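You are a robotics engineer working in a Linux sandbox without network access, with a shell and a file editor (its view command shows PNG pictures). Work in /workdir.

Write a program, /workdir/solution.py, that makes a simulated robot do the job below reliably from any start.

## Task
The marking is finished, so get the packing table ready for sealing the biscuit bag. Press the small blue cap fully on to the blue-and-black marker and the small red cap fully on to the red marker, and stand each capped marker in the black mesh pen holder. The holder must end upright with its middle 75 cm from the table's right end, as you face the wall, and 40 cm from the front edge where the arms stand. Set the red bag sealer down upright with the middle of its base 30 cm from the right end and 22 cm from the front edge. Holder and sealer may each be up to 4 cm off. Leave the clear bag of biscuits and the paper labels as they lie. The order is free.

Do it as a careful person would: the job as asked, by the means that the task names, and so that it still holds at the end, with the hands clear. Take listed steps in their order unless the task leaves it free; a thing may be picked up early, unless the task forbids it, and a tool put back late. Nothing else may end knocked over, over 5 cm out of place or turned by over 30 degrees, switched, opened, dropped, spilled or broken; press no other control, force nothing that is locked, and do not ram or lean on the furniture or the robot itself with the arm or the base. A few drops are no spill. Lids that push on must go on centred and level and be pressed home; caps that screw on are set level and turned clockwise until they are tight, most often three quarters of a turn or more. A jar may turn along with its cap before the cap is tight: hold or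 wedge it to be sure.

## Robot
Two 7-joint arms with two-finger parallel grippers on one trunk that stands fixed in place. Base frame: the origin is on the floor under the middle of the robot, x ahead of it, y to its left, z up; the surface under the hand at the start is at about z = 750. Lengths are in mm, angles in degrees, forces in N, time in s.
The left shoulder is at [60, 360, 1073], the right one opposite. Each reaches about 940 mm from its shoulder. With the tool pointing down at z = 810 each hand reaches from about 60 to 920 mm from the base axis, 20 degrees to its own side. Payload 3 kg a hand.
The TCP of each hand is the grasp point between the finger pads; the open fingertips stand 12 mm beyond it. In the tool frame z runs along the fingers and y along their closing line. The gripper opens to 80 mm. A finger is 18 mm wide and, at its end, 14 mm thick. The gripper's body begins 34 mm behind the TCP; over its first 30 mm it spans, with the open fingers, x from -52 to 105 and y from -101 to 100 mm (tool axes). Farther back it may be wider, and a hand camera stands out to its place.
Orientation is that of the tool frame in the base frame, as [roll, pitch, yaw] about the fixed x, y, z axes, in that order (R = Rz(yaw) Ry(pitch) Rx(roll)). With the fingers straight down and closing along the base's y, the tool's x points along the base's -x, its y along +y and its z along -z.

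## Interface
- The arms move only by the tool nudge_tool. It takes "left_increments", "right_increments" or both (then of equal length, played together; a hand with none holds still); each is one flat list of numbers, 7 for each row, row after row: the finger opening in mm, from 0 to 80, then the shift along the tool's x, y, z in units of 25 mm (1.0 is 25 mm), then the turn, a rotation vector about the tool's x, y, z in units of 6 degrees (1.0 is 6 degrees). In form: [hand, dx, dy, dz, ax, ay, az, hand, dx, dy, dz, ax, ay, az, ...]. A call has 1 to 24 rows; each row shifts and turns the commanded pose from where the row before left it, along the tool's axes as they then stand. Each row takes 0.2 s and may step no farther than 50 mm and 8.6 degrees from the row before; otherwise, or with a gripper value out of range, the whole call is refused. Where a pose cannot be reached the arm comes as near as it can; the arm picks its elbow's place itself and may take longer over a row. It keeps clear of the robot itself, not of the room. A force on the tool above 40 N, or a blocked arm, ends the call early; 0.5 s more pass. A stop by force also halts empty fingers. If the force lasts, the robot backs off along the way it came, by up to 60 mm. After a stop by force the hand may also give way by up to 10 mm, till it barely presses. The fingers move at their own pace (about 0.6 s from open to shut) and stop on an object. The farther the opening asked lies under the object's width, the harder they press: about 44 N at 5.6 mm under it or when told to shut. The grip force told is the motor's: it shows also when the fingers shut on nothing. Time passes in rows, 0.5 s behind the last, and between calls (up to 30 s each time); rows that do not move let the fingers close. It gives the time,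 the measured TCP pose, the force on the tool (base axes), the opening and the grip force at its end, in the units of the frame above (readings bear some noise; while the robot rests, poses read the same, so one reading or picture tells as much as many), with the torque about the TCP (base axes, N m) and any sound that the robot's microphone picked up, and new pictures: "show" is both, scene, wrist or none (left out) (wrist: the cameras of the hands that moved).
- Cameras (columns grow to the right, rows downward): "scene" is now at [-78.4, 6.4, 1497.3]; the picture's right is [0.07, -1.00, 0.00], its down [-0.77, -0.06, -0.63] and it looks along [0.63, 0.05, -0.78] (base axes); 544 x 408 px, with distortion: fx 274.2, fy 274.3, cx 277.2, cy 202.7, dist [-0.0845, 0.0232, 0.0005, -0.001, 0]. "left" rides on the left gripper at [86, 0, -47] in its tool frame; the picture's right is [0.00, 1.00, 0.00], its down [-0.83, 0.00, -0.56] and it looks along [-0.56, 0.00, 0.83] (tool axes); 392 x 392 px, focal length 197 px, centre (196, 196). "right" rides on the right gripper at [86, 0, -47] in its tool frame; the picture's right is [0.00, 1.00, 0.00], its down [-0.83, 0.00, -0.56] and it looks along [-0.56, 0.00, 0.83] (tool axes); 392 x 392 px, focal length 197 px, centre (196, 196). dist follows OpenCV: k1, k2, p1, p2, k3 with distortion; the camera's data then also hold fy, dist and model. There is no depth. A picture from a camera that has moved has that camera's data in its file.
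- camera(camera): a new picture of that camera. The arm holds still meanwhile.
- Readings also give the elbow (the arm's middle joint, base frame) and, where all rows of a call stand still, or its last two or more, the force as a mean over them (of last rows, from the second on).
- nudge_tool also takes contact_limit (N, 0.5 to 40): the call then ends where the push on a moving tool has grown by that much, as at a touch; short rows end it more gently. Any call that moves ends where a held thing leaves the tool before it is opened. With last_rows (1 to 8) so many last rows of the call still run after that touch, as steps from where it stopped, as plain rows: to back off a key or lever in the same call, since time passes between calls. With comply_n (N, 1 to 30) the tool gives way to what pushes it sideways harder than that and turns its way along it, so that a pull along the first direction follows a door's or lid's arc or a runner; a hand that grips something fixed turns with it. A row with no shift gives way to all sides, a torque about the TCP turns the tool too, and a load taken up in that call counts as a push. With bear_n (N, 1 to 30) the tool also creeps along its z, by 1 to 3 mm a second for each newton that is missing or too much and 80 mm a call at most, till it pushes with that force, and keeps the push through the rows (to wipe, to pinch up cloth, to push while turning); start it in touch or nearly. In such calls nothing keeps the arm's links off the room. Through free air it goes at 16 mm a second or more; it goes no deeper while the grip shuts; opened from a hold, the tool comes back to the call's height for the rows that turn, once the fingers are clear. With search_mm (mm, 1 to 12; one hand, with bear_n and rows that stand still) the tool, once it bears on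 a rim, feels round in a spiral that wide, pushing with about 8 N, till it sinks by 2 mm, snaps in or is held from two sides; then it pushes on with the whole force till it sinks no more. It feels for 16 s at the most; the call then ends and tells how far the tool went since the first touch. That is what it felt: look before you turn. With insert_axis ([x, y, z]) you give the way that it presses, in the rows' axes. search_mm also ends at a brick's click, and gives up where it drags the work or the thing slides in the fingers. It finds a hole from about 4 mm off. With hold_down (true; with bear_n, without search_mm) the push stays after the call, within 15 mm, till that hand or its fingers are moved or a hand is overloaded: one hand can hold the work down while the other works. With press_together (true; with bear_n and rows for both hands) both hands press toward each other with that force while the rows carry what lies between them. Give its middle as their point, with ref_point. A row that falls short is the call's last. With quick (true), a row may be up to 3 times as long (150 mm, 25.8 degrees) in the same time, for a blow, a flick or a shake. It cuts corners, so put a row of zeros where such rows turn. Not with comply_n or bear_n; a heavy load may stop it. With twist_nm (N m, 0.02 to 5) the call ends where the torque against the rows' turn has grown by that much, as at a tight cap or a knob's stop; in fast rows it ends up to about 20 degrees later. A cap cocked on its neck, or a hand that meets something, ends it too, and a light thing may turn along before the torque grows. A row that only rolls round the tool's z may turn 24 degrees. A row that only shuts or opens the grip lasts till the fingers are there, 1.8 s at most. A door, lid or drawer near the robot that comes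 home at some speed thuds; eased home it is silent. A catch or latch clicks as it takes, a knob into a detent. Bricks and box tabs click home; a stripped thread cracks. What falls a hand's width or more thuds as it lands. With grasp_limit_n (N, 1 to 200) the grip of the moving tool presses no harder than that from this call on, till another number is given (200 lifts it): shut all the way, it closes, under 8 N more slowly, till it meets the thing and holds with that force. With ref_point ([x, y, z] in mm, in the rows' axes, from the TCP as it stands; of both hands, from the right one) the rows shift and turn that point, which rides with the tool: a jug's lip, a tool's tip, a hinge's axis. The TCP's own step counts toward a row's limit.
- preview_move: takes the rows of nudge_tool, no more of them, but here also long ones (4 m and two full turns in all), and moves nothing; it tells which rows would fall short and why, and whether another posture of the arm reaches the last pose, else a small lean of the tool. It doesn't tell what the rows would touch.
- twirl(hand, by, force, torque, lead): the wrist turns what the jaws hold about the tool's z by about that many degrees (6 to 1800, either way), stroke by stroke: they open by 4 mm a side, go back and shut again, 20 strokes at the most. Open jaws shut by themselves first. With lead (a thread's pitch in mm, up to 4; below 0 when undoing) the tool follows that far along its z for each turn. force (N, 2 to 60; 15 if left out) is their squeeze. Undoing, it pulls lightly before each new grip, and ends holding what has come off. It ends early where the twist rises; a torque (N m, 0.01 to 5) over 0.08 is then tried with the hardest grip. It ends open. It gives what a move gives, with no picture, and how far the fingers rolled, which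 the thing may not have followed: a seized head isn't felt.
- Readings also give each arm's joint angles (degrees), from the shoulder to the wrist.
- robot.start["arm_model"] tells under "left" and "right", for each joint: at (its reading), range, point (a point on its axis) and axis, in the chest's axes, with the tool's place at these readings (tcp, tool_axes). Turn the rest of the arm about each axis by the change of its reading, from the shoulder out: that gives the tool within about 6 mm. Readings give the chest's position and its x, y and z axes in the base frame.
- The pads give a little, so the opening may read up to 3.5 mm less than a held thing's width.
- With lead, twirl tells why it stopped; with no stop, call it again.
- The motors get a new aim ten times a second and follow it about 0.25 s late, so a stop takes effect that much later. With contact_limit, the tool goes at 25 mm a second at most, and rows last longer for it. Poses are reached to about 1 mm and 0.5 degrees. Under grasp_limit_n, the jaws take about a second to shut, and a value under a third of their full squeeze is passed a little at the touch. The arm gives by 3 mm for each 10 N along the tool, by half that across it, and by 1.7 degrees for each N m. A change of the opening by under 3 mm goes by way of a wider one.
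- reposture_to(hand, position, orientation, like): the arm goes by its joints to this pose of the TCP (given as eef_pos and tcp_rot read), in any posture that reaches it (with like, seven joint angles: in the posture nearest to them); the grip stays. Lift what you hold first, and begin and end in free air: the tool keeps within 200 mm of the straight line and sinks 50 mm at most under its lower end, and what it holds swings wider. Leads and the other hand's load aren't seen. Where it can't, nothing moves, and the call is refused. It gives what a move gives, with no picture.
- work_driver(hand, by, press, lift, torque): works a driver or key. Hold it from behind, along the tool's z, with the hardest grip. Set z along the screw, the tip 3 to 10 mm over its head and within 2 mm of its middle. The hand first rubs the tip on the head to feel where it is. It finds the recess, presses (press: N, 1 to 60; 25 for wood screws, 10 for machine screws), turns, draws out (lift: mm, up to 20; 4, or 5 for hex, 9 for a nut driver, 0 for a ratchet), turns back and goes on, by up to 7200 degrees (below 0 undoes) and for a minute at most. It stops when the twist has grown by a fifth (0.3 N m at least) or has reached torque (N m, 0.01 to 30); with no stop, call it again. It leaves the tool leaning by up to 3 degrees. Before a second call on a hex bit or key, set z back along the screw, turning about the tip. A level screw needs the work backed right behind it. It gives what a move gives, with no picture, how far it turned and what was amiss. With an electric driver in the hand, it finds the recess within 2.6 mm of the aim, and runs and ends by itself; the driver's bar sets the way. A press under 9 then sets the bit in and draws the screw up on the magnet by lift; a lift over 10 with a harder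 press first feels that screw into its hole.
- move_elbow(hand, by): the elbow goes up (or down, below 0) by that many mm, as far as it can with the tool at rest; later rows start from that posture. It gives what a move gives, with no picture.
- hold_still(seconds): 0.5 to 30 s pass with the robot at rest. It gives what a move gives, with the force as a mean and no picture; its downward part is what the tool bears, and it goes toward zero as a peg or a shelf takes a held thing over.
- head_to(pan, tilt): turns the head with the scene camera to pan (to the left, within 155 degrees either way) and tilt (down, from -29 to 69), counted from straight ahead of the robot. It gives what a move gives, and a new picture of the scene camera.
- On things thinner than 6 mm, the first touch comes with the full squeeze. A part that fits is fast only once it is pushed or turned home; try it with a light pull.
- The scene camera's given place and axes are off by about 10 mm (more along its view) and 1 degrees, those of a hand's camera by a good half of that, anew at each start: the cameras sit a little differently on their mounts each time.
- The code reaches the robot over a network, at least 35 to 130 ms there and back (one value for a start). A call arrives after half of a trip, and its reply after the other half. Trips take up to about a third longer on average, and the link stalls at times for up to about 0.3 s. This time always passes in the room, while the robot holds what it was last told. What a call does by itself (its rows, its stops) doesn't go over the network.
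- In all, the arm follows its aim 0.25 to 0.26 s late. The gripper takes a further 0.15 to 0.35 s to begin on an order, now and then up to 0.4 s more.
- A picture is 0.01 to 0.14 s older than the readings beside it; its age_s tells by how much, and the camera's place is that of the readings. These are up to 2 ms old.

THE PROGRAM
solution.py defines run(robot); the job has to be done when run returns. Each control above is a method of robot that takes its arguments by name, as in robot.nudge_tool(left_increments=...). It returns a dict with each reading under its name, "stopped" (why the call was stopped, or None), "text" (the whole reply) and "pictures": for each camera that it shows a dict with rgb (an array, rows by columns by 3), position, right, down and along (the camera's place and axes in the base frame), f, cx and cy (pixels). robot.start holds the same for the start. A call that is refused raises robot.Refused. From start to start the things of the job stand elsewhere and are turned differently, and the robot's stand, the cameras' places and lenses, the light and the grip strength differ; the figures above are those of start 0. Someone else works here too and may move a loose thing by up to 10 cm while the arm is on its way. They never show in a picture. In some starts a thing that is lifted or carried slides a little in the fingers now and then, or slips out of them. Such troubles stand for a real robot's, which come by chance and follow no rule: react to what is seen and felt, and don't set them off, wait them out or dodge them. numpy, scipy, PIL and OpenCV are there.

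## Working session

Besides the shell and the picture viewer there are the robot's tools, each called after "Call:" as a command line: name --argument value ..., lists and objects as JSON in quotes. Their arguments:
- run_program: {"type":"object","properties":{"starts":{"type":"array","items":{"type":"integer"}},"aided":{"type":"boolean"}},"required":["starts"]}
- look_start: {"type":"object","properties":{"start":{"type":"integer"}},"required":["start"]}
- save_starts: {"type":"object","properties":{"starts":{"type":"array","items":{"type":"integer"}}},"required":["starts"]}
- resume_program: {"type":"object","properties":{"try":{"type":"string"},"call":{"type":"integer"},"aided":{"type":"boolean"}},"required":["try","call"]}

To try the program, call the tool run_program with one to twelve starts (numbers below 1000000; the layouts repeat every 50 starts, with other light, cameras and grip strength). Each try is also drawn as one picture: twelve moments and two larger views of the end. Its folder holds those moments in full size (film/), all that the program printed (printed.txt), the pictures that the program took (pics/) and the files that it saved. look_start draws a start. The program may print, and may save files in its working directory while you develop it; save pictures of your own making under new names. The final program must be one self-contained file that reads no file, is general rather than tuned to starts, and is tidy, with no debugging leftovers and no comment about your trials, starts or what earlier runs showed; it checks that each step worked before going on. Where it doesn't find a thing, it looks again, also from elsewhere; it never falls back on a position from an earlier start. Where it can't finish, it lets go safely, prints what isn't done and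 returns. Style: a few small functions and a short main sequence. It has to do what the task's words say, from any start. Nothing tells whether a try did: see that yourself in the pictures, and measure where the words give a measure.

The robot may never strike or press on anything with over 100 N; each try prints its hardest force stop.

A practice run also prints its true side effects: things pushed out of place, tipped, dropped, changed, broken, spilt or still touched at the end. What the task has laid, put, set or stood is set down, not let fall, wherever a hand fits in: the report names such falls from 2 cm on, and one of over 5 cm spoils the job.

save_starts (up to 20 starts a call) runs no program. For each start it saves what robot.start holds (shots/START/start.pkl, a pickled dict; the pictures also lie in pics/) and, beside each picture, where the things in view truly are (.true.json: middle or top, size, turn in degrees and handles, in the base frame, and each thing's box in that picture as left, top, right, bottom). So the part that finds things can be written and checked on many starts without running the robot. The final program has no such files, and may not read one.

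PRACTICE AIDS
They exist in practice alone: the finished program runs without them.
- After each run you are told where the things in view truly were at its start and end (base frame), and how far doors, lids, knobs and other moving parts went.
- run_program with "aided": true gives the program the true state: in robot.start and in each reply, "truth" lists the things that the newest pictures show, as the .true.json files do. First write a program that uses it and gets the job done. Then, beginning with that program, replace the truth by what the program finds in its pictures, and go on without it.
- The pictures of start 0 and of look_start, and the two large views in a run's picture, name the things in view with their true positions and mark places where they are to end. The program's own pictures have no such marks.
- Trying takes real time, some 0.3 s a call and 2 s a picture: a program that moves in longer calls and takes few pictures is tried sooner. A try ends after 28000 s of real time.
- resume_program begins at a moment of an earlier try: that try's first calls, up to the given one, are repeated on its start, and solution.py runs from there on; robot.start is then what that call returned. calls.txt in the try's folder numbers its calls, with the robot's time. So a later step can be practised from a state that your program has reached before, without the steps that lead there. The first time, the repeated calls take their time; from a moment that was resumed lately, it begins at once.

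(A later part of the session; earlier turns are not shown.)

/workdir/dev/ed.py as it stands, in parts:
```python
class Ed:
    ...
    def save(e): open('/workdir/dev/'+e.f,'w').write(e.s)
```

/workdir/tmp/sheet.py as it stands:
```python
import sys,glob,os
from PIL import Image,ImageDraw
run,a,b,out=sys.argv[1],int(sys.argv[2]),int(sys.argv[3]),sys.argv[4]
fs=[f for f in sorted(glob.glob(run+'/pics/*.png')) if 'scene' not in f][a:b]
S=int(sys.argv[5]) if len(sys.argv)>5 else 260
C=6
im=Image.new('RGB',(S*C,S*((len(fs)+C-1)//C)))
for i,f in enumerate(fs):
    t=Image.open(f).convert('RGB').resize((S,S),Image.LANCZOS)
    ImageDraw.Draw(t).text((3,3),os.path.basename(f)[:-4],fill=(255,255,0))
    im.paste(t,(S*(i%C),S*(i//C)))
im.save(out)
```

Call:
run_program --starts '[459450,827404,126568,664297,22323,430665,81488,415139,70248,166086]'

```text
start 459450: the program ran to its end; ended at 272 s after 148 calls; force stops 0; side effects: none; picture: runs/056_start459450/film.png
truly, at the start (base frame, mm): mesh pen holder middle [735.0, 239.0, 796.0], turned -12.0 degrees; packing table top [740.0, 100.0, 750.0], turned -90.0 degrees; blue marker pen middle [455.0, 180.0, 755.0], turned -90.0 degrees; red marker pen middle [585.0, -150.0, 755.0], turned -90.0 degrees; bag sealer middle [777.0, -222.0, 789.0], turned 92.0 degrees; sealer arm middle [780.0, -292.0, 919.0], turned to 0.1 degrees (shut 0.0, open 70.0); red marker cap middle [620.0, -100.0, 763.0], turned -90.0 degrees; pillow biscuit middle [559.0, 70.0, 755.0], turned -69.0 degrees; blue marker cap middle [650.0, 200.0, 763.0], turned -90.0 degrees; pillow biscuit middle [590.0, 66.0, 767.0], turned 23.0 degrees; pillow biscuit middle [577.0, 65.0, 755.0], turned 16.0 degrees; sticky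 label middle [620.0, 287.0, 752.0], turned -59.0 degrees; sealer timer dial middle [772.0, -94.0, 780.0], turned to 77.1 degrees (shut 0.0, open 270.0); pillow biscuit middle [584.0, 44.0, 765.0], turned 32.0 degrees; chocolate tart middle [604.0, 68.0, 756.0], turned -72.0 degrees; pillow biscuit middle [582.0, 50.0, 755.0], turned 27.0 degrees
truly, at the end (base frame, mm): mesh pen holder middle [800.0, 180.0, 796.0], turned -12.0 degrees; packing table top [740.0, 100.0, 750.0], turned -90.0 degrees; blue marker pen middle [778.0, 212.0, 818.0], turned -157.0 degrees; red marker pen middle [767.0, 159.0, 818.0], turned -29.0 degrees; bag sealer middle [618.0, -267.0, 789.0], turned 92.0 degrees; sealer arm middle [621.0, -337.0, 920.0], turned to 0.0 degrees (shut 0.0, open 70.0); sealer timer dial middle [614.0, -139.0, 780.0], turned to 77.1 degrees (shut 0.0, open 270.0); sticky label middle [620.0, 287.0, 752.0], turned -59.0 degrees; blue marker cap middle [772.0, 225.0, 872.0], turned -63.0 degrees; red marker cap middle [755.0, 150.0, 872.0], turned -77.0 degrees; pillow biscuit middle [559.0, 70.0, 755.0], turned -69.0 degrees; pillow biscuit middle [590.0, 66.0, 767.0], turned 23.0 degrees; pillow biscuit middle [577.0, 65.0, 755.0], turned 16.0 degrees; chocolate tart middle [604.0, 68.0, 756.0], turned -72.0 degrees; pillow biscuit middle [584.0, 44.0, 765.0], turned 32.0 degrees; pillow biscuit middle [582.0, 50.0, 755.0], turned 27.0 degrees
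truly, parts that move: sealer arm turns from 0 (shut) to 70 (open) degrees: 0.1 at the start, -0 to 0.6 on the way, 0 at the end; sealer timer dial turns from 0 (shut) to 270 (open) degrees: 77.1 at the start, 77.1 to 77.1 on the way, 77.1 at the end; sealer switch pin slides from 0 (shut) to 5 (open) mm: -0 at the start, -0 to -0 on the way, -0 at the end
The table is ready.

start 827404: the program ran to its end; ended at 291 s after 148 calls; force stops 0; side effects: none; picture: runs/056_start827404/film.png
truly, at the start (base frame, mm): mesh pen holder middle [702.0, 353.0, 796.0], turned 106.0 degrees; packing table top [690.0, 50.0, 750.0], turned -90.0 degrees; blue marker pen middle [405.0, 130.0, 755.0], turned -90.0 degrees; red marker pen middle [535.0, -200.0, 755.0], turned -90.0 degrees; bag sealer middle [748.0, -262.0, 789.0], turned -79.0 degrees; sealer arm middle [735.0, -193.0, 919.0], turned to 0.1 degrees (shut 0.0, open 70.0); sticky label middle [570.0, 237.0, 752.0], turned -59.0 degrees; blue marker cap middle [600.0, 150.0, 763.0], turned -90.0 degrees; pillow biscuit middle [540.0, 16.0, 767.0], turned 23.0 degrees; pillow biscuit middle [509.0, 21.0, 755.0], turned -69.0 degrees; pillow biscuit middle [527.0, 15.0, 755.0], turned 16.0 degrees; chocolate tart middle [554.0, 18.0, 756.0], turned -72.0 degrees; pillow biscuit middle [534.0, -6.0, 765.0], turned 32.0 degrees; red marker cap middle [570.0, -150.0, 763.0], turned -90.0 degrees; pillow biscuit middle [532.0, 0.0, 755.0], turned 27.0 degrees; pillow biscuit middle [587.0, 4.0, 755.0], turned -52.0 degrees
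truly, at the end (base frame, mm): mesh pen holder middle [750.0, 135.0, 796.0], turned 105.0 degrees; packing table top [690.0, 50.0, 750.0], turned -90.0 degrees; blue marker pen middle [732.0, 100.0, 818.0], turned 150.0 degrees; red marker pen middle [718.0, 154.0, 818.0], turned 3.0 degrees; bag sealer middle [571.0, -326.0, 789.0], turned -79.0 degrees; sealer arm middle [558.0, -257.0, 919.0], turned to 0.1 degrees (shut 0.0, open 70.0); red marker cap middle [703.0, 161.0, 871.0], turned -52.0 degrees; sticky label middle [570.0, 237.0, 752.0], turned -59.0 degrees; blue marker cap middle [723.0, 89.0, 872.0], turned -97.0 degrees; pillow biscuit middle [540.0, 16.0, 767.0], turned 23.0 degrees; pillow biscuit middle [544.0, -56.0, 755.0], turned -102.0 degrees; chocolate tart middle [560.0, -32.0, 766.0], turned -33.0 degrees; pillow biscuit middle [509.0, 21.0, 755.0], turned -69.0 degrees; pillow biscuit middle [527.0, 15.0, 755.0], turned 16.0 degrees; chocolate tart middle [554.0, 18.0, 756.0], turned -72.0 degrees
truly, parts that move: sealer arm turns from 0 (shut) to 70 (open) degrees: 0.1 at the start, -0 to 0.1 on the way, 0.1 at the end; sealer timer dial turns from 0 (shut) to 270 (open) degrees: 77.1 at the start, 77.1 to 77.1 on the way, 77.1 at the end
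The table is ready.

start 126568: the program ran to its end; ended at 264 s after 141 calls; force stops 0; side effects: none; picture: runs/056_start126568/film.png
truly, at the start (base frame, mm): mesh pen holder middle [659.0, 278.0, 796.0], turned 11.0 degrees; packing table top [640.0, 100.0, 750.0], turned -90.0 degrees; blue marker pen middle [355.0, 180.0, 755.0], turned -90.0 degrees; red marker pen middle [485.0, -150.0, 755.0], turned -90.0 degrees; bag sealer middle [630.0, -349.0, 789.0], turned -149.0 degrees; sealer arm middle [690.0, -313.0, 919.0], turned to 0.1 degrees (shut 0.0, open 70.0); red marker cap middle [520.0, -100.0, 763.0], turned -90.0 degrees; sticky label middle [520.0, 287.0, 752.0], turned -59.0 degrees; backing paper middle [520.0, 287.0, 750.0], turned -59.0 degrees; sealer timer dial middle [520.0, -415.0, 780.0], turned to 77.1 degrees (shut 0.0, open 270.0); blue marker cap middle [550.0, 200.0, 763.0], turned -90.0 degrees; pillow biscuit middle [494.0, -6.0, 755.0], turned -102.0 degrees; chocolate tart middle [510.0, 18.0, 766.0], turned -33.0 degrees
truly, at the end (base frame, mm): mesh pen holder middle [699.0, 179.0, 796.0], turned 12.0 degrees; packing table top [640.0, 100.0, 750.0], turned -90.0 degrees; blue marker pen middle [677.0, 147.0, 818.0], turned 165.0 degrees; red marker pen middle [667.0, 201.0, 818.0], turned -4.0 degrees; bag sealer middle [517.0, -275.0, 789.0], turned -149.0 degrees; sealer arm middle [577.0, -240.0, 919.0], turned to 0.4 degrees (shut 0.0, open 70.0); red marker cap middle [654.0, 209.0, 872.0], turned -51.0 degrees; sticky label middle [520.0, 287.0, 752.0], turned -59.0 degrees; pillow biscuit middle [490.0, 66.0, 767.0], turned 23.0 degrees; pillow biscuit middle [459.0, 71.0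, 755.0], turned -69.0 degrees; chocolate tart middle [504.0, 68.0, 756.0], turned -72.0 degrees; pillow biscuit middle [477.0, 65.0, 755.0], turned 16.0 degrees; pillow biscuit middle [484.0, 44.0, 765.0], turned 32.0 degrees; sealer timer dial middle [407.0, -340.0, 780.0], turned to 77.1 degrees (shut 0.0, open 270.0); pillow biscuit middle [482.0, 50.0, 755.0], turned 27.0 degrees; pillow biscuit middle [537.0, 54.0, 755.0], turned -52.0 degrees
truly, parts that move: sealer arm turns from 0 (shut) to 70 (open) degrees: 0.1 at the start, -0 to 0.9 on the way, 0.4 at the end; sealer timer dial turns from 0 (shut) to 270 (open) degrees: 77.1 at the start, 77.1 to 77.1 on the way, 77.1 at the end; sealer switch pin slides from 0 (shut) to 5 (open) mm: -0 at the start, -0 to -0 on the way, -0 at the end
The table is ready.

start 664297: the program ran to its end; ended at 278 s after 147 calls; force stops 0; side effects: none; picture: runs/056_start664297/film.png
truly, at the start (base frame, mm): mesh pen holder middle [679.0, 207.0, 796.0], turned 146.0 degrees; packing table top [690.0, 50.0, 750.0], turned -90.0 degrees; blue marker pen middle [405.0, 130.0, 755.0], turned -90.0 degrees; red marker pen middle [535.0, -200.0, 755.0], turned -90.0 degrees; bag sealer middle [644.0, -352.0, 789.0], turned 157.0 degrees; sealer arm middle [709.0, -379.0, 919.0], turned to 0.1 degrees (shut 0.0, open 70.0); sealer timer dial middle [526.0, -303.0, 780.0], turned to 77.1 degrees (shut 0.0, open 270.0); red marker cap middle [570.0, -150.0, 763.0], turned -90.0 degrees; sticky label middle [570.0, 237.0, 752.0], turned -59.0 degrees; blue marker cap middle [600.0, 150.0, 763.0], turned -90.0 degrees; pillow biscuit middle [544.0, -56.0, 755.0], turned -102.0 degrees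; chocolate tart middle [560.0, -32.0, 766.0], turned -33.0 degrees; pillow biscuit middle [569.0, -39.0, 755.0], turned -11.0 degrees; pillow biscuit middle [549.0, -36.0, 755.0], turned -68.0 degrees; pillow biscuit middle [584.0, -20.0, 755.0], turned -60.0 degrees; pillow biscuit middle [534.0, -6.0, 765.0], turned 32.0 degrees
truly, at the end (base frame, mm): mesh pen holder middle [748.0, 132.0, 796.0], turned 146.0 degrees; packing table top [690.0, 50.0, 750.0], turned -90.0 degrees; blue marker pen middle [740.0, 171.0, 818.0], turned 160.0 degrees; red marker pen middle [709.0, 124.0, 818.0], turned -17.0 degrees; bag sealer middle [572.0, -320.0, 789.0], turned 157.0 degrees; sealer arm middle [637.0, -347.0, 920.0], turned to -0.0 degrees (shut 0.0, open 70.0); red marker cap middle [695.0, 123.0, 872.0], turned -71.0 degrees; blue marker cap middle [737.0, 185.0, 872.0], turned -85.0 degrees; sticky label middle [570.0, 237.0, 752.0], turned -59.0 degrees; sealer timer dial middle [454.0, -270.0, 780.0], turned to 77.1 degrees (shut 0.0, open 270.0); pillow biscuit middle [540.0, 16.0, 767.0], turned 23.0 degrees; pillow biscuit middle [509.0, 21.0, 755.0], turned -69.0 degrees; pillow biscuit middle [544.0, -56.0, 755.0], turned -102.0 degrees; chocolate tart middle [560.0, -32.0, 766.0], turned -33.0 degrees; pillow biscuit middle [527.0, 15.0, 755.0], turned 16.0 degrees; chocolate tart middle [554.0, 18.0, 756.0], turned -72.0 degrees
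truly, parts that move: sealer arm turns from 0 (shut) to 70 (open) degrees: 0.1 at the start, -0 to 0.1 on the way, -0 at the end; sealer timer dial turns from 0 (shut) to 270 (open) degrees: 77.1 at the start, 77.1 to 77.1 on the way, 77.1 at the end; sealer switch pin slides from 0 (shut) to 5 (open) mm: -0 at the start, -0 to -0 on the way, -0 at the end
The table is ready.

start 22323: the program ran to its end; ended at 271 s after 145 calls; force stops 0; side effects: none; picture: runs/056_start22323/film.png
truly, at the start (base frame, mm): mesh pen holder middle [693.0, 219.0, 796.0], turned 114.0 degrees; packing table top [690.0, 50.0, 750.0], turned -90.0 degrees; blue marker pen middle [405.0, 130.0, 755.0], turned -90.0 degrees; red marker pen middle [535.0, -200.0, 755.0], turned -90.0 degrees; bag sealer middle [703.0, -344.0, 789.0], turned -97.0 degrees; sealer arm middle [712.0, -274.0, 919.0], turned to 0.1 degrees (shut 0.0, open 70.0); red marker cap middle [570.0, -150.0, 763.0], turned -90.0 degrees; blue marker cap middle [600.0, 150.0, 763.0], turned -90.0 degrees; sticky label middle [569.0, 237.0, 752.0], turned -59.0 degrees; pillow biscuit middle [540.0, 16.0, 767.0], turned 23.0 degrees; pillow biscuit middle [544.0, -56.0, 755.0], turned -102.0 degrees; pillow biscuit middle [509.0, 21.0, 755.0], turned -69.0 degrees; chocolate tart middle [560.0, -32.0, 766.0], turned -33.0 degrees; pillow biscuit middle [534.0, -6.0, 765.0], turned 32.0 degrees; pillow biscuit middle [527.0, 15.0, 755.0], turned 16.0 degrees; chocolate tart middle [554.0, 18.0, 756.0], turned -72.0 degrees
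truly, at the end (base frame, mm): mesh pen holder middle [752.0, 138.0, 796.0], turned 114.0 degrees; packing table top [690.0, 50.0, 750.0], turned -90.0 degrees; blue marker pen middle [766.0, 175.0, 818.0], turned 141.0 degrees; red marker pen middle [738.0, 102.0, 818.0], turned -16.0 degrees; bag sealer middle [569.0, -323.0, 789.0], turned -98.0 degrees; sealer arm middle [578.0, -253.0, 920.0], turned to 0.0 degrees (shut 0.0, open 70.0); sticky label middle [569.0, 237.0, 752.0], turned -59.0 degrees; blue marker cap middle [771.0, 187.0, 873.0], turned -88.0 degrees; sealer timer dial middle [551.0, -450.0, 780.0], turned to 77.1 degrees (shut 0.0, open 270.0); red marker cap middle [733.0, 87.0, 872.0], turned -70.0 degrees; pillow biscuit middle [544.0, -56.0, 755.0], turned -102.0 degrees; pillow biscuit middle [540.0, 16.0, 767.0], turned 23.0 degrees; chocolate tart middle [560.0, -32.0, 766.0], turned -33.0 degrees; pillow biscuit middle [509.0, 21.0, 755.0], turned -69.0 degrees; pillow biscuit middle [527.0, 15.0, 755.0], turned 16.0 degrees; chocolate tart middle [554.0, 18.0, 756.0], turned -72.0 degrees
truly, parts that move: sealer arm turns from 0 (shut) to 70 (open) degrees: 0.1 at the start, -0 to 0.1 on the way, 0 at the end; sealer timer dial turns from 0 (shut) to 270 (open) degrees: 77.1 at the start, 77.1 to 77.1 on the way, 77.1 at the end; sealer switch pin slides from 0 (shut) to 5 (open) mm: -0 at the start, -0 to -0 on the way, -0 at the end
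The table is ready.

start 430665: the program ran to its end; ended at 276 s after 142 calls; force stops 0; side effects: none; picture: runs/056_start430665/film.png
truly, at the start (base frame, mm): mesh pen holder middle [701.0, 300.0, 796.0], turned -13.0 degrees; packing table top [690.0, 100.0, 750.0], turned -90.0 degrees; blue marker pen middle [405.0, 180.0, 755.0], turned -90.0 degrees; red marker pen middle [535.0, -150.0, 755.0], turned -90.0 degrees; bag sealer middle [728.0, -182.0, 789.0], turned 95.0 degrees; sealer arm middle [735.0, -252.0, 919.0], turned to 0.1 degrees (shut 0.0, open 70.0); red marker cap middle [570.0, -100.0, 763.0], turned -90.0 degrees; pillow biscuit middle [544.0, -6.0, 755.0], turned -102.0 degrees; chocolate tart middle [560.0, 18.0, 766.0], turned -33.0 degrees; pillow biscuit middle [549.0, 14.0, 755.0], turned -68.0 degrees; pillow biscuit middle [534.0, 44.0, 765.0], turned 32.0 degrees; pillow biscuit middle [534.0, 33.0, 755.0], turned -3.0 degrees; sealer timer dial middle [716.0, -55.0, 780.0], turned to 77.1 degrees (shut 0.0, open 270.0); pillow biscuit middle [554.0, 40.0, 755.0], turned 20.0 degrees; pillow biscuit middle [584.0, 30.0, 755.0], turned -60.0 degrees; pillow biscuit middle [532.0, 50.0, 755.0], turned 27.0 degrees
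truly, at the end (base frame, mm): mesh pen holder middle [750.0, 181.0, 796.0], turned -13.0 degrees; packing table top [690.0, 100.0, 750.0], turned -90.0 degrees; blue marker pen middle [730.0, 214.0, 818.0], turned -159.0 degrees; red marker pen middle [718.0, 161.0, 818.0], turned -33.0 degrees; bag sealer middle [567.0, -259.0, 789.0], turned 96.0 degrees; sealer arm middle [574.0, -329.0, 919.0], turned to 0.1 degrees (shut 0.0, open 70.0); blue marker cap middle [722.0, 227.0, 872.0], turned -66.0 degrees; red marker cap middle [704.0, 153.0, 872.0], turned -79.0 degrees; sticky label middle [570.0, 287.0, 752.0], turned -59.0 degrees; sealer timer dial middle [554.0, -131.0, 780.0], turned to 77.1 degrees (shut 0.0, open 270.0); pillow biscuit middle [540.0, 66.0, 767.0], turned 23.0 degrees; pillow biscuit middle [509.0, 71.0, 755.0], turned -69.0 degrees; pillow biscuit middle [527.0, 65.0, 755.0], turned 16.0 degrees; chocolate tart middle [554.0, 68.0, 756.0], turned -72.0 degrees; pillow biscuit middle [534.0, 44.0, 765.0], turned 32.0 degrees; pillow biscuit middle [532.0, 50.0, 755.0], turned 27.0 degrees
truly, parts that move: sealer arm turns from 0 (shut) to 70 (open) degrees: 0.1 at the start, -0 to 0.1 on the way, 0.1 at the end; sealer timer dial turns from 0 (shut) to 270 (open) degrees: 77.1 at the start, 77.1 to 77.1 on the way, 77.1 at the end; sealer switch pin slides from 0 (shut) to 5 (open) mm: -0 at the start, -0 to -0 on the way, -0 at the end
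The table is ready.

start 81488: the program ran to its end; ended at 284 s after 142 calls; force stops 0; side effects: none; picture: runs/056_start81488/film.png
truly, at the start (base frame, mm): mesh pen holder middle [646.0, 274.0, 796.0], turned -27.0 degrees; packing table top [640.0, 0.0, 750.0], turned -90.0 degrees; blue marker pen middle [355.0, 80.0, 755.0], turned -89.0 degrees; red marker pen middle [485.0, -250.0, 755.0], turned -90.0 degrees; bag sealer middle [737.0, -336.0, 789.0], turned -57.0 degrees; sealer arm middle [698.0, -277.0, 919.0], turned to 0.1 degrees (shut 0.0, open 70.0); sticky label middle [519.0, 187.0, 752.0], turned -59.0 degrees; blue marker cap middle [550.0, 100.0, 763.0], turned -90.0 degrees; red marker cap middle [520.0, -200.0, 763.0], turned -90.0 degrees; chocolate tart middle [510.0, -81.0, 766.0], turned -33.0 degrees; pillow biscuit middle [490.0, -34.0, 767.0], turned 23.0 degrees; pillow biscuit middle [494.0, -106.0, 755.0], turned -102.0 degrees; pillow biscuit middle [519.0, -89.0, 755.0], turned -11.0 degrees; chocolate tart middle [504.0, -32.0, 756.0], turned -72.0 degrees; pillow biscuit middle [534.0, -70.0, 755.0], turned -60.0 degrees; pillow biscuit middle [459.0, -29.0, 755.0], turned -69.0 degrees
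truly, at the end (base frame, mm): mesh pen holder middle [697.0, 82.0, 796.0], turned -27.0 degrees; packing table top [640.0, 0.0, 750.0], turned -90.0 degrees; blue marker pen middle [660.0, 70.0, 818.0], turned 139.0 degrees; red marker pen middle [685.0, 119.0, 818.0], turned -12.0 degrees; bag sealer middle [521.0, -373.0, 789.0], turned -56.0 degrees; sealer arm middle [482.0, -314.0, 920.0], turned to -0.0 degrees (shut 0.0, open 70.0); blue marker cap middle [646.0, 65.0, 872.0], turned -108.0 degrees; sticky label middle [519.0, 187.0, 752.0], turned -59.0 degrees; chocolate tart middle [508.0, -80.0, 766.0], turned -37.0 degrees; pillow biscuit middle [494.0, -106.0, 755.0], turned -102.0 degrees; pillow biscuit middle [518.0, -89.0, 755.0], turned -15.0 degrees; pillow biscuit middle [534.0, -70.0, 755.0], turned -60.0 degrees; biscuit bag middle [557.0, -49.0, 755.0]; pillow biscuit middle [521.0, -55.0, 755.0], turned -2.0 degrees; pillow biscuit middle [537.0, -46.0, 755.0], turned -52.0 degrees; pillow biscuit middle [484.0, -56.0, 765.0], turned 32.0 degrees
truly, parts that move: sealer arm turns from 0 (shut) to 70 (open) degrees: 0.1 at the start, 0 to 0.1 on the way, -0 at the end; sealer timer dial turns from 0 (shut) to 270 (open) degrees: 77.1 at the start, 77.1 to 77.1 on the way, 77.1 at the end
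The table is ready.

start 415139: the program ran to its end; ended at 253 s after 135 calls; force stops 0; side effects: none; picture: runs/056_start415139/film.png
truly, at the start (base frame, mm): mesh pen holder middle [736.0, 164.0, 796.0], turned -92.0 degrees; packing table top [740.0, 0.0, 750.0], turned -90.0 degrees; blue marker pen middle [455.0, 80.0, 755.0], turned -90.0 degrees; red marker pen middle [585.0, -250.0, 755.0], turned -90.0 degrees; bag sealer middle [755.0, -343.0, 789.0], turned -106.0 degrees; sealer arm middle [774.0, -275.0, 919.0], turned to 0.1 degrees (shut 0.0, open 70.0); sticky label middle [619.0, 187.0, 752.0], turned -59.0 degrees; red marker cap middle [620.0, -200.0, 763.0], turned -90.0 degrees; blue marker cap middle [650.0, 100.0, 763.0], turned -90.0 degrees; pillow biscuit middle [594.0, -106.0, 755.0], turned -102.0 degrees; pillow biscuit middle [590.0, -34.0, 767.0], turned 23.0 degrees; chocolate tart middle [610.0, -82.0, 766.0], turned -33.0 degrees; pillow biscuit middle [559.0, -29.0, 755.0], turned -69.0 degrees; sealer timer dial middle [720.0, -466.0, 780.0], turned to 77.1 degrees (shut 0.0, open 270.0); chocolate tart middle [604.0, -32.0, 756.0], turned -72.0 degrees; pillow biscuit middle [584.0, -56.0, 765.0], turned 32.0 degrees
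truly, at the end (base frame, mm): mesh pen holder middle [800.0, 84.0, 796.0], turned -91.0 degrees; packing table top [740.0, 0.0, 750.0], turned -90.0 degrees; blue marker pen middle [772.0, 56.0, 818.0], turned 146.0 degrees; red marker pen middle [773.0, 111.0, 818.0], turned -20.0 degrees; bag sealer middle [614.0, -378.0, 789.0], turned -106.0 degrees; sealer arm middle [634.0, -311.0, 920.0], turned to 0.0 degrees (shut 0.0, open 70.0); sticky label middle [619.0, 187.0, 752.0], turned -59.0 degrees; red marker cap middle [762.0, 123.0, 872.0], turned -71.0 degrees; chocolate tart middle [610.0, -82.0, 766.0], turned -33.0 degrees; pillow biscuit middle [594.0, -106.0, 755.0], turned -102.0 degrees; pillow biscuit middle [584.0, -56.0, 765.0], turned 32.0 degrees; pillow biscuit middle [634.0, -70.0, 755.0], turned -60.0 degrees; pillow biscuit middle [584.0, -67.0, 755.0], turned -3.0 degrees; pillow biscuit middle [604.0, -60.0, 755.0], turned 20.0 degrees; blue marker cap middle [761.0, 47.0, 872.0], turned -84.0 degrees; pillow biscuit middle [622.0, -55.0, 755.0], turned -2.0 degrees
truly, parts that move: sealer arm turns from 0 (shut) to 70 (open) degrees: 0.1 at the start, -0 to 0.1 on the way, 0 at the end; sealer timer dial turns from 0 (shut) to 270 (open) degrees: 77.1 at the start, 77.1 to 77.1 on the way, 77.1 at the end; sealer switch pin slides from 0 (shut) to 5 (open) mm: -0 at the start, -0 to -0 on the way, -0 at the end
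The table is ready.

start 70248: the program ran to its end; ended at 289 s after 144 calls; force stops 0; side effects: none; picture: runs/056_start70248/film.png
truly, at the start (base frame, mm): mesh pen holder middle [623.0, 336.0, 796.0], turned -156.0 degrees; packing table top [640.0, 100.0, 750.0], turned -90.0 degrees; blue marker pen middle [355.0, 180.0, 755.0], turned -90.0 degrees; red marker pen middle [485.0, -150.0, 755.0], turned -90.0 degrees; bag sealer middle [646.0, -172.0, 789.0], turned 111.0 degrees; sealer arm middle [672.0, -237.0, 919.0], turned to 0.1 degrees (shut 0.0, open 70.0); red marker cap middle [520.0, -100.0, 763.0], turned -90.0 degrees; sealer timer dial middle [599.0, -53.0, 780.0], turned to 77.1 degrees (shut 0.0, open 270.0); blue marker cap middle [550.0, 200.0, 763.0], turned -90.0 degrees; sticky label middle [519.0, 287.0, 752.0], turned -59.0 degrees; backing paper middle [519.0, 287.0, 750.0], turned -59.0 degrees; chocolate tart middle [510.0, 18.0, 766.0], turned -33.0 degrees; pillow biscuit middle [494.0, -6.0, 755.0], turned -102.0 degrees; pillow biscuit middle [499.0, 14.0, 755.0], turned -68.0 degrees; pillow biscuit middle [534.0, 30.0, 755.0], turned -60.0 degrees; pillow biscuit middle [484.0, 44.0, 765.0], turned 32.0 degrees
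truly, at the end (base frame, mm): mesh pen holder middle [698.0, 185.0, 796.0], turned -155.0 degrees; packing table top [640.0, 100.0, 750.0], turned -90.0 degrees; blue marker pen middle [711.0, 222.0, 818.0], turned 165.0 degrees; red marker pen middle [685.0, 148.0, 818.0], turned -38.0 degrees; bag sealer middle [520.0, -276.0, 789.0], turned 111.0 degrees; sealer arm middle [545.0, -342.0, 920.0], turned to -0.0 degrees (shut 0.0, open 70.0); blue marker cap middle [716.0, 235.0, 872.0], turned -86.0 degrees; red marker cap middle [679.0, 134.0, 872.0], turned -86.0 degrees; sticky label middle [519.0, 287.0, 752.0], turned -59.0 degrees; sealer timer dial middle [473.0, -157.0, 780.0], turned to 77.1 degrees (shut 0.0, open 270.0); pillow biscuit middle [490.0, 66.0, 767.0], turned 23.0 degrees; pillow biscuit middle [459.0, 71.0, 755.0], turned -69.0 degrees; chocolate tart middle [504.0, 68.0, 756.0], turned -72.0 degrees; pillow biscuit middle [477.0, 65.0, 755.0], turned 16.0 degrees; pillow biscuit middle [484.0, 44.0, 765.0], turned 32.0 degrees; pillow biscuit middle [482.0, 50.0, 755.0], turned 27.0 degrees
truly, parts that move: sealer arm turns from 0 (shut) to 70 (open) degrees: 0.1 at the start, -0 to 0.1 on the way, -0 at the end; sealer timer dial turns from 0 (shut) to 270 (open) degrees: 77.1 at the start, 77.1 to 77.1 on the way, 77.1 at the end; sealer switch pin slides from 0 (shut) to 5 (open) mm: -0 at the start, -0 to -0 on the way, -0 at the end
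Looking again: the sealer is not where it was.
The table is ready.

start 166086: the program ran to its end; ended at 264 s after 144 calls; force stops 0; side effects: none; picture: runs/056_start166086/film.png
truly, at the start (base frame, mm): mesh pen holder middle [729.0, 132.0, 796.0], turned -95.0 degrees; packing table top [740.0, 0.0, 750.0], turned -90.0 degrees; blue marker pen middle [455.0, 80.0, 755.0], turned -90.0 degrees; red marker pen middle [585.0, -250.0, 755.0], turned -90.0 degrees; bag sealer middle [770.0, -515.0, 789.0], turned -109.0 degrees; blue marker cap middle [650.0, 100.0, 763.0], turned -90.0 degrees; sticky label middle [619.0, 187.0, 752.0], turned -59.0 degrees; backing paper middle [619.0, 187.0, 750.0], turned -59.0 degrees; red marker cap middle [620.0, -200.0, 763.0], turned -90.0 degrees; pillow biscuit middle [590.0, -34.0, 767.0], turned 23.0 degrees; chocolate tart middle [604.0, -32.0, 756.0], turned -72.0 degrees; pillow biscuit middle [637.0, -46.0, 755.0], turned -52.0 degrees; biscuit bag middle [657.0, -49.0, 755.0]; pillow biscuit middle [577.0, -35.0, 755.0], turned 16.0 degrees; pillow biscuit middle [622.0, -55.0, 755.0], turned -2.0 degrees; pillow biscuit middle [584.0, -56.0, 765.0], turned 32.0 degrees
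truly, at the end (base frame, mm): mesh pen holder middle [801.0, 87.0, 796.0], turned -95.0 degrees; packing table top [740.0, 0.0, 750.0], turned -90.0 degrees; blue marker pen middle [772.0, 62.0, 818.0], turned 157.0 degrees; red marker pen middle [777.0, 116.0, 818.0], turned -16.0 degrees; bag sealer middle [620.0, -376.0, 789.0], turned -109.0 degrees; sealer arm middle [643.0, -310.0, 919.0], turned to 0.1 degrees (shut 0.0, open 70.0); sticky label middle [619.0, 187.0, 752.0], turned -59.0 degrees; red marker cap middle [765.0, 128.0, 871.0], turned -72.0 degrees; chocolate tart middle [610.0, -82.0, 766.0], turned -33.0 degrees; pillow biscuit middle [594.0, -106.0, 755.0], turned -102.0 degrees; pillow biscuit middle [634.0, -70.0, 755.0], turned -60.0 degrees; pillow biscuit middle [584.0, -56.0, 765.0], turned 32.0 degrees; pillow biscuit middle [584.0, -67.0, 755.0], turned -3.0 degrees; pillow biscuit middle [604.0, -60.0, 755.0], turned 20.0 degrees; pillow biscuit middle [622.0, -55.0, 755.0], turned -2.0 degrees; pillow biscuit middle [590.0, -34.0, 767.0], turned 23.0 degrees
truly, parts that move: sealer arm turns from 0 (shut) to 70 (open) degrees: 0.1 at the start, -0 to 0.2 on the way, 0.1 at the end; sealer switch pin slides from 0 (shut) to 5 (open) mm: -0 at the start, -0 to -0 on the way, -0 at the end; sealer timer dial turns from 0 (shut) to 270 (open) degrees: 77.1 at the start, 77.1 to 77.1 on the way, 77.1 at the end
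The table is ready.
```

```bash
cd /workdir && python - <<'E'
import numpy as np, glob, os
from PIL import Image, ImageDraw
# table top, holder, sealer, (blue pen, blue cap), (red pen, red cap): from the reports of this run
R={459450:((740,100),(800,180),(618,-267),((778,212,818),(772,225,872)),((767,159,818),(755,150,872))),
827404:((690,50),(750,135),(571,-326),((732,100,818),(723,89,872)),((718,154,818),(703,161,871))),
126568:((640,100),(699,179),(517,-275),None,((667,201,818),(654,209,872))),
664297:((690,50),(748,132),(572,-320),((740,171,818),(737,185,872)),((709,124,818),(695,123,872))),
22323:((690,50),(752,138),(569,-323),((766,175,818),(771,187,873)),((738,102,818),(733,87,872))),
430665:((690,100),(750,181),(567,-259),((730,214,818),(722,227,872)),((718,161,818),(704,153,872))),
81488:((640,0),(697,82),(521,-373),((660,70,818),(646,65,872)),None),
415139:((740,0),(800,84),(614,-378),((772,56,818),(761,47,872)),((773,111,818),(762,123,872))),
70248:((640,100),(698,185),(520,-276),((711,222,818),(716,235,872)),((685,148,818),(679,134,872))),
166086:((740,0),(801,87),(620,-376),None,((777,116,818),(765,128,871)))}
n=np.linalg.norm
im=Image.new('RGB',(5*320,2*320))
for i,(s,(t,h,se,b,r)) in enumerate(R.items()):
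    print(s,'holder off %.0f'%n(np.subtract(h,t)-(60,80)),'sealer off %.0f'%n(np.subtract(se,t)-(-120,-370)),'cap to pen middle',[None if p is None else round(n(np.subtract(*p)),1) for p in (b,r)])
    fs=sorted(glob.glob(f'runs/056_start{s}/pics/*_left.png'))
    f=fs[-5] if s==70248 else fs[-3]
    c=Image.open(f).convert('RGB').crop((96,60,316,280)).resize((320,320),Image.LANCZOS)
    ImageDraw.Draw(c).text((4,4),f'{s} {os.path.basename(f)}',fill=(255,255,0))
    im.paste(c,(320*(i%5),320*(i//5)))
im.save('tmp/ends056.png')
E
python tmp/sheet.py runs/056_start70248 20 38 tmp/s056.png
```

```text
459450 holder off 0 sealer off 4 cap to pen middle [np.float64(55.9), np.float64(56.0)]
827404 holder off 5 sealer off 6 cap to pen middle [np.float64(55.8), np.float64(55.5)]
126568 holder off 1 sealer off 6 cap to pen middle [None, np.float64(56.1)]
664297 holder off 3 sealer off 2 cap to pen middle [np.float64(55.9), np.float64(55.8)]
22323 holder off 8 sealer off 3 cap to pen middle [np.float64(56.5), np.float64(56.3)]
430665 holder off 1 sealer off 11 cap to pen middle [np.float64(56.1), np.float64(56.4)]
81488 holder off 4 sealer off 3 cap to pen middle [np.float64(56.0), None]
415139 holder off 4 sealer off 10 cap to pen middle [np.float64(55.8), np.float64(56.4)]
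70248 holder off 5 sealer off 6 cap to pen middle [np.float64(55.8), np.float64(56.1)]
166086 holder off 7 sealer off 6 cap to pen middle [None, np.float64(55.7)]
```

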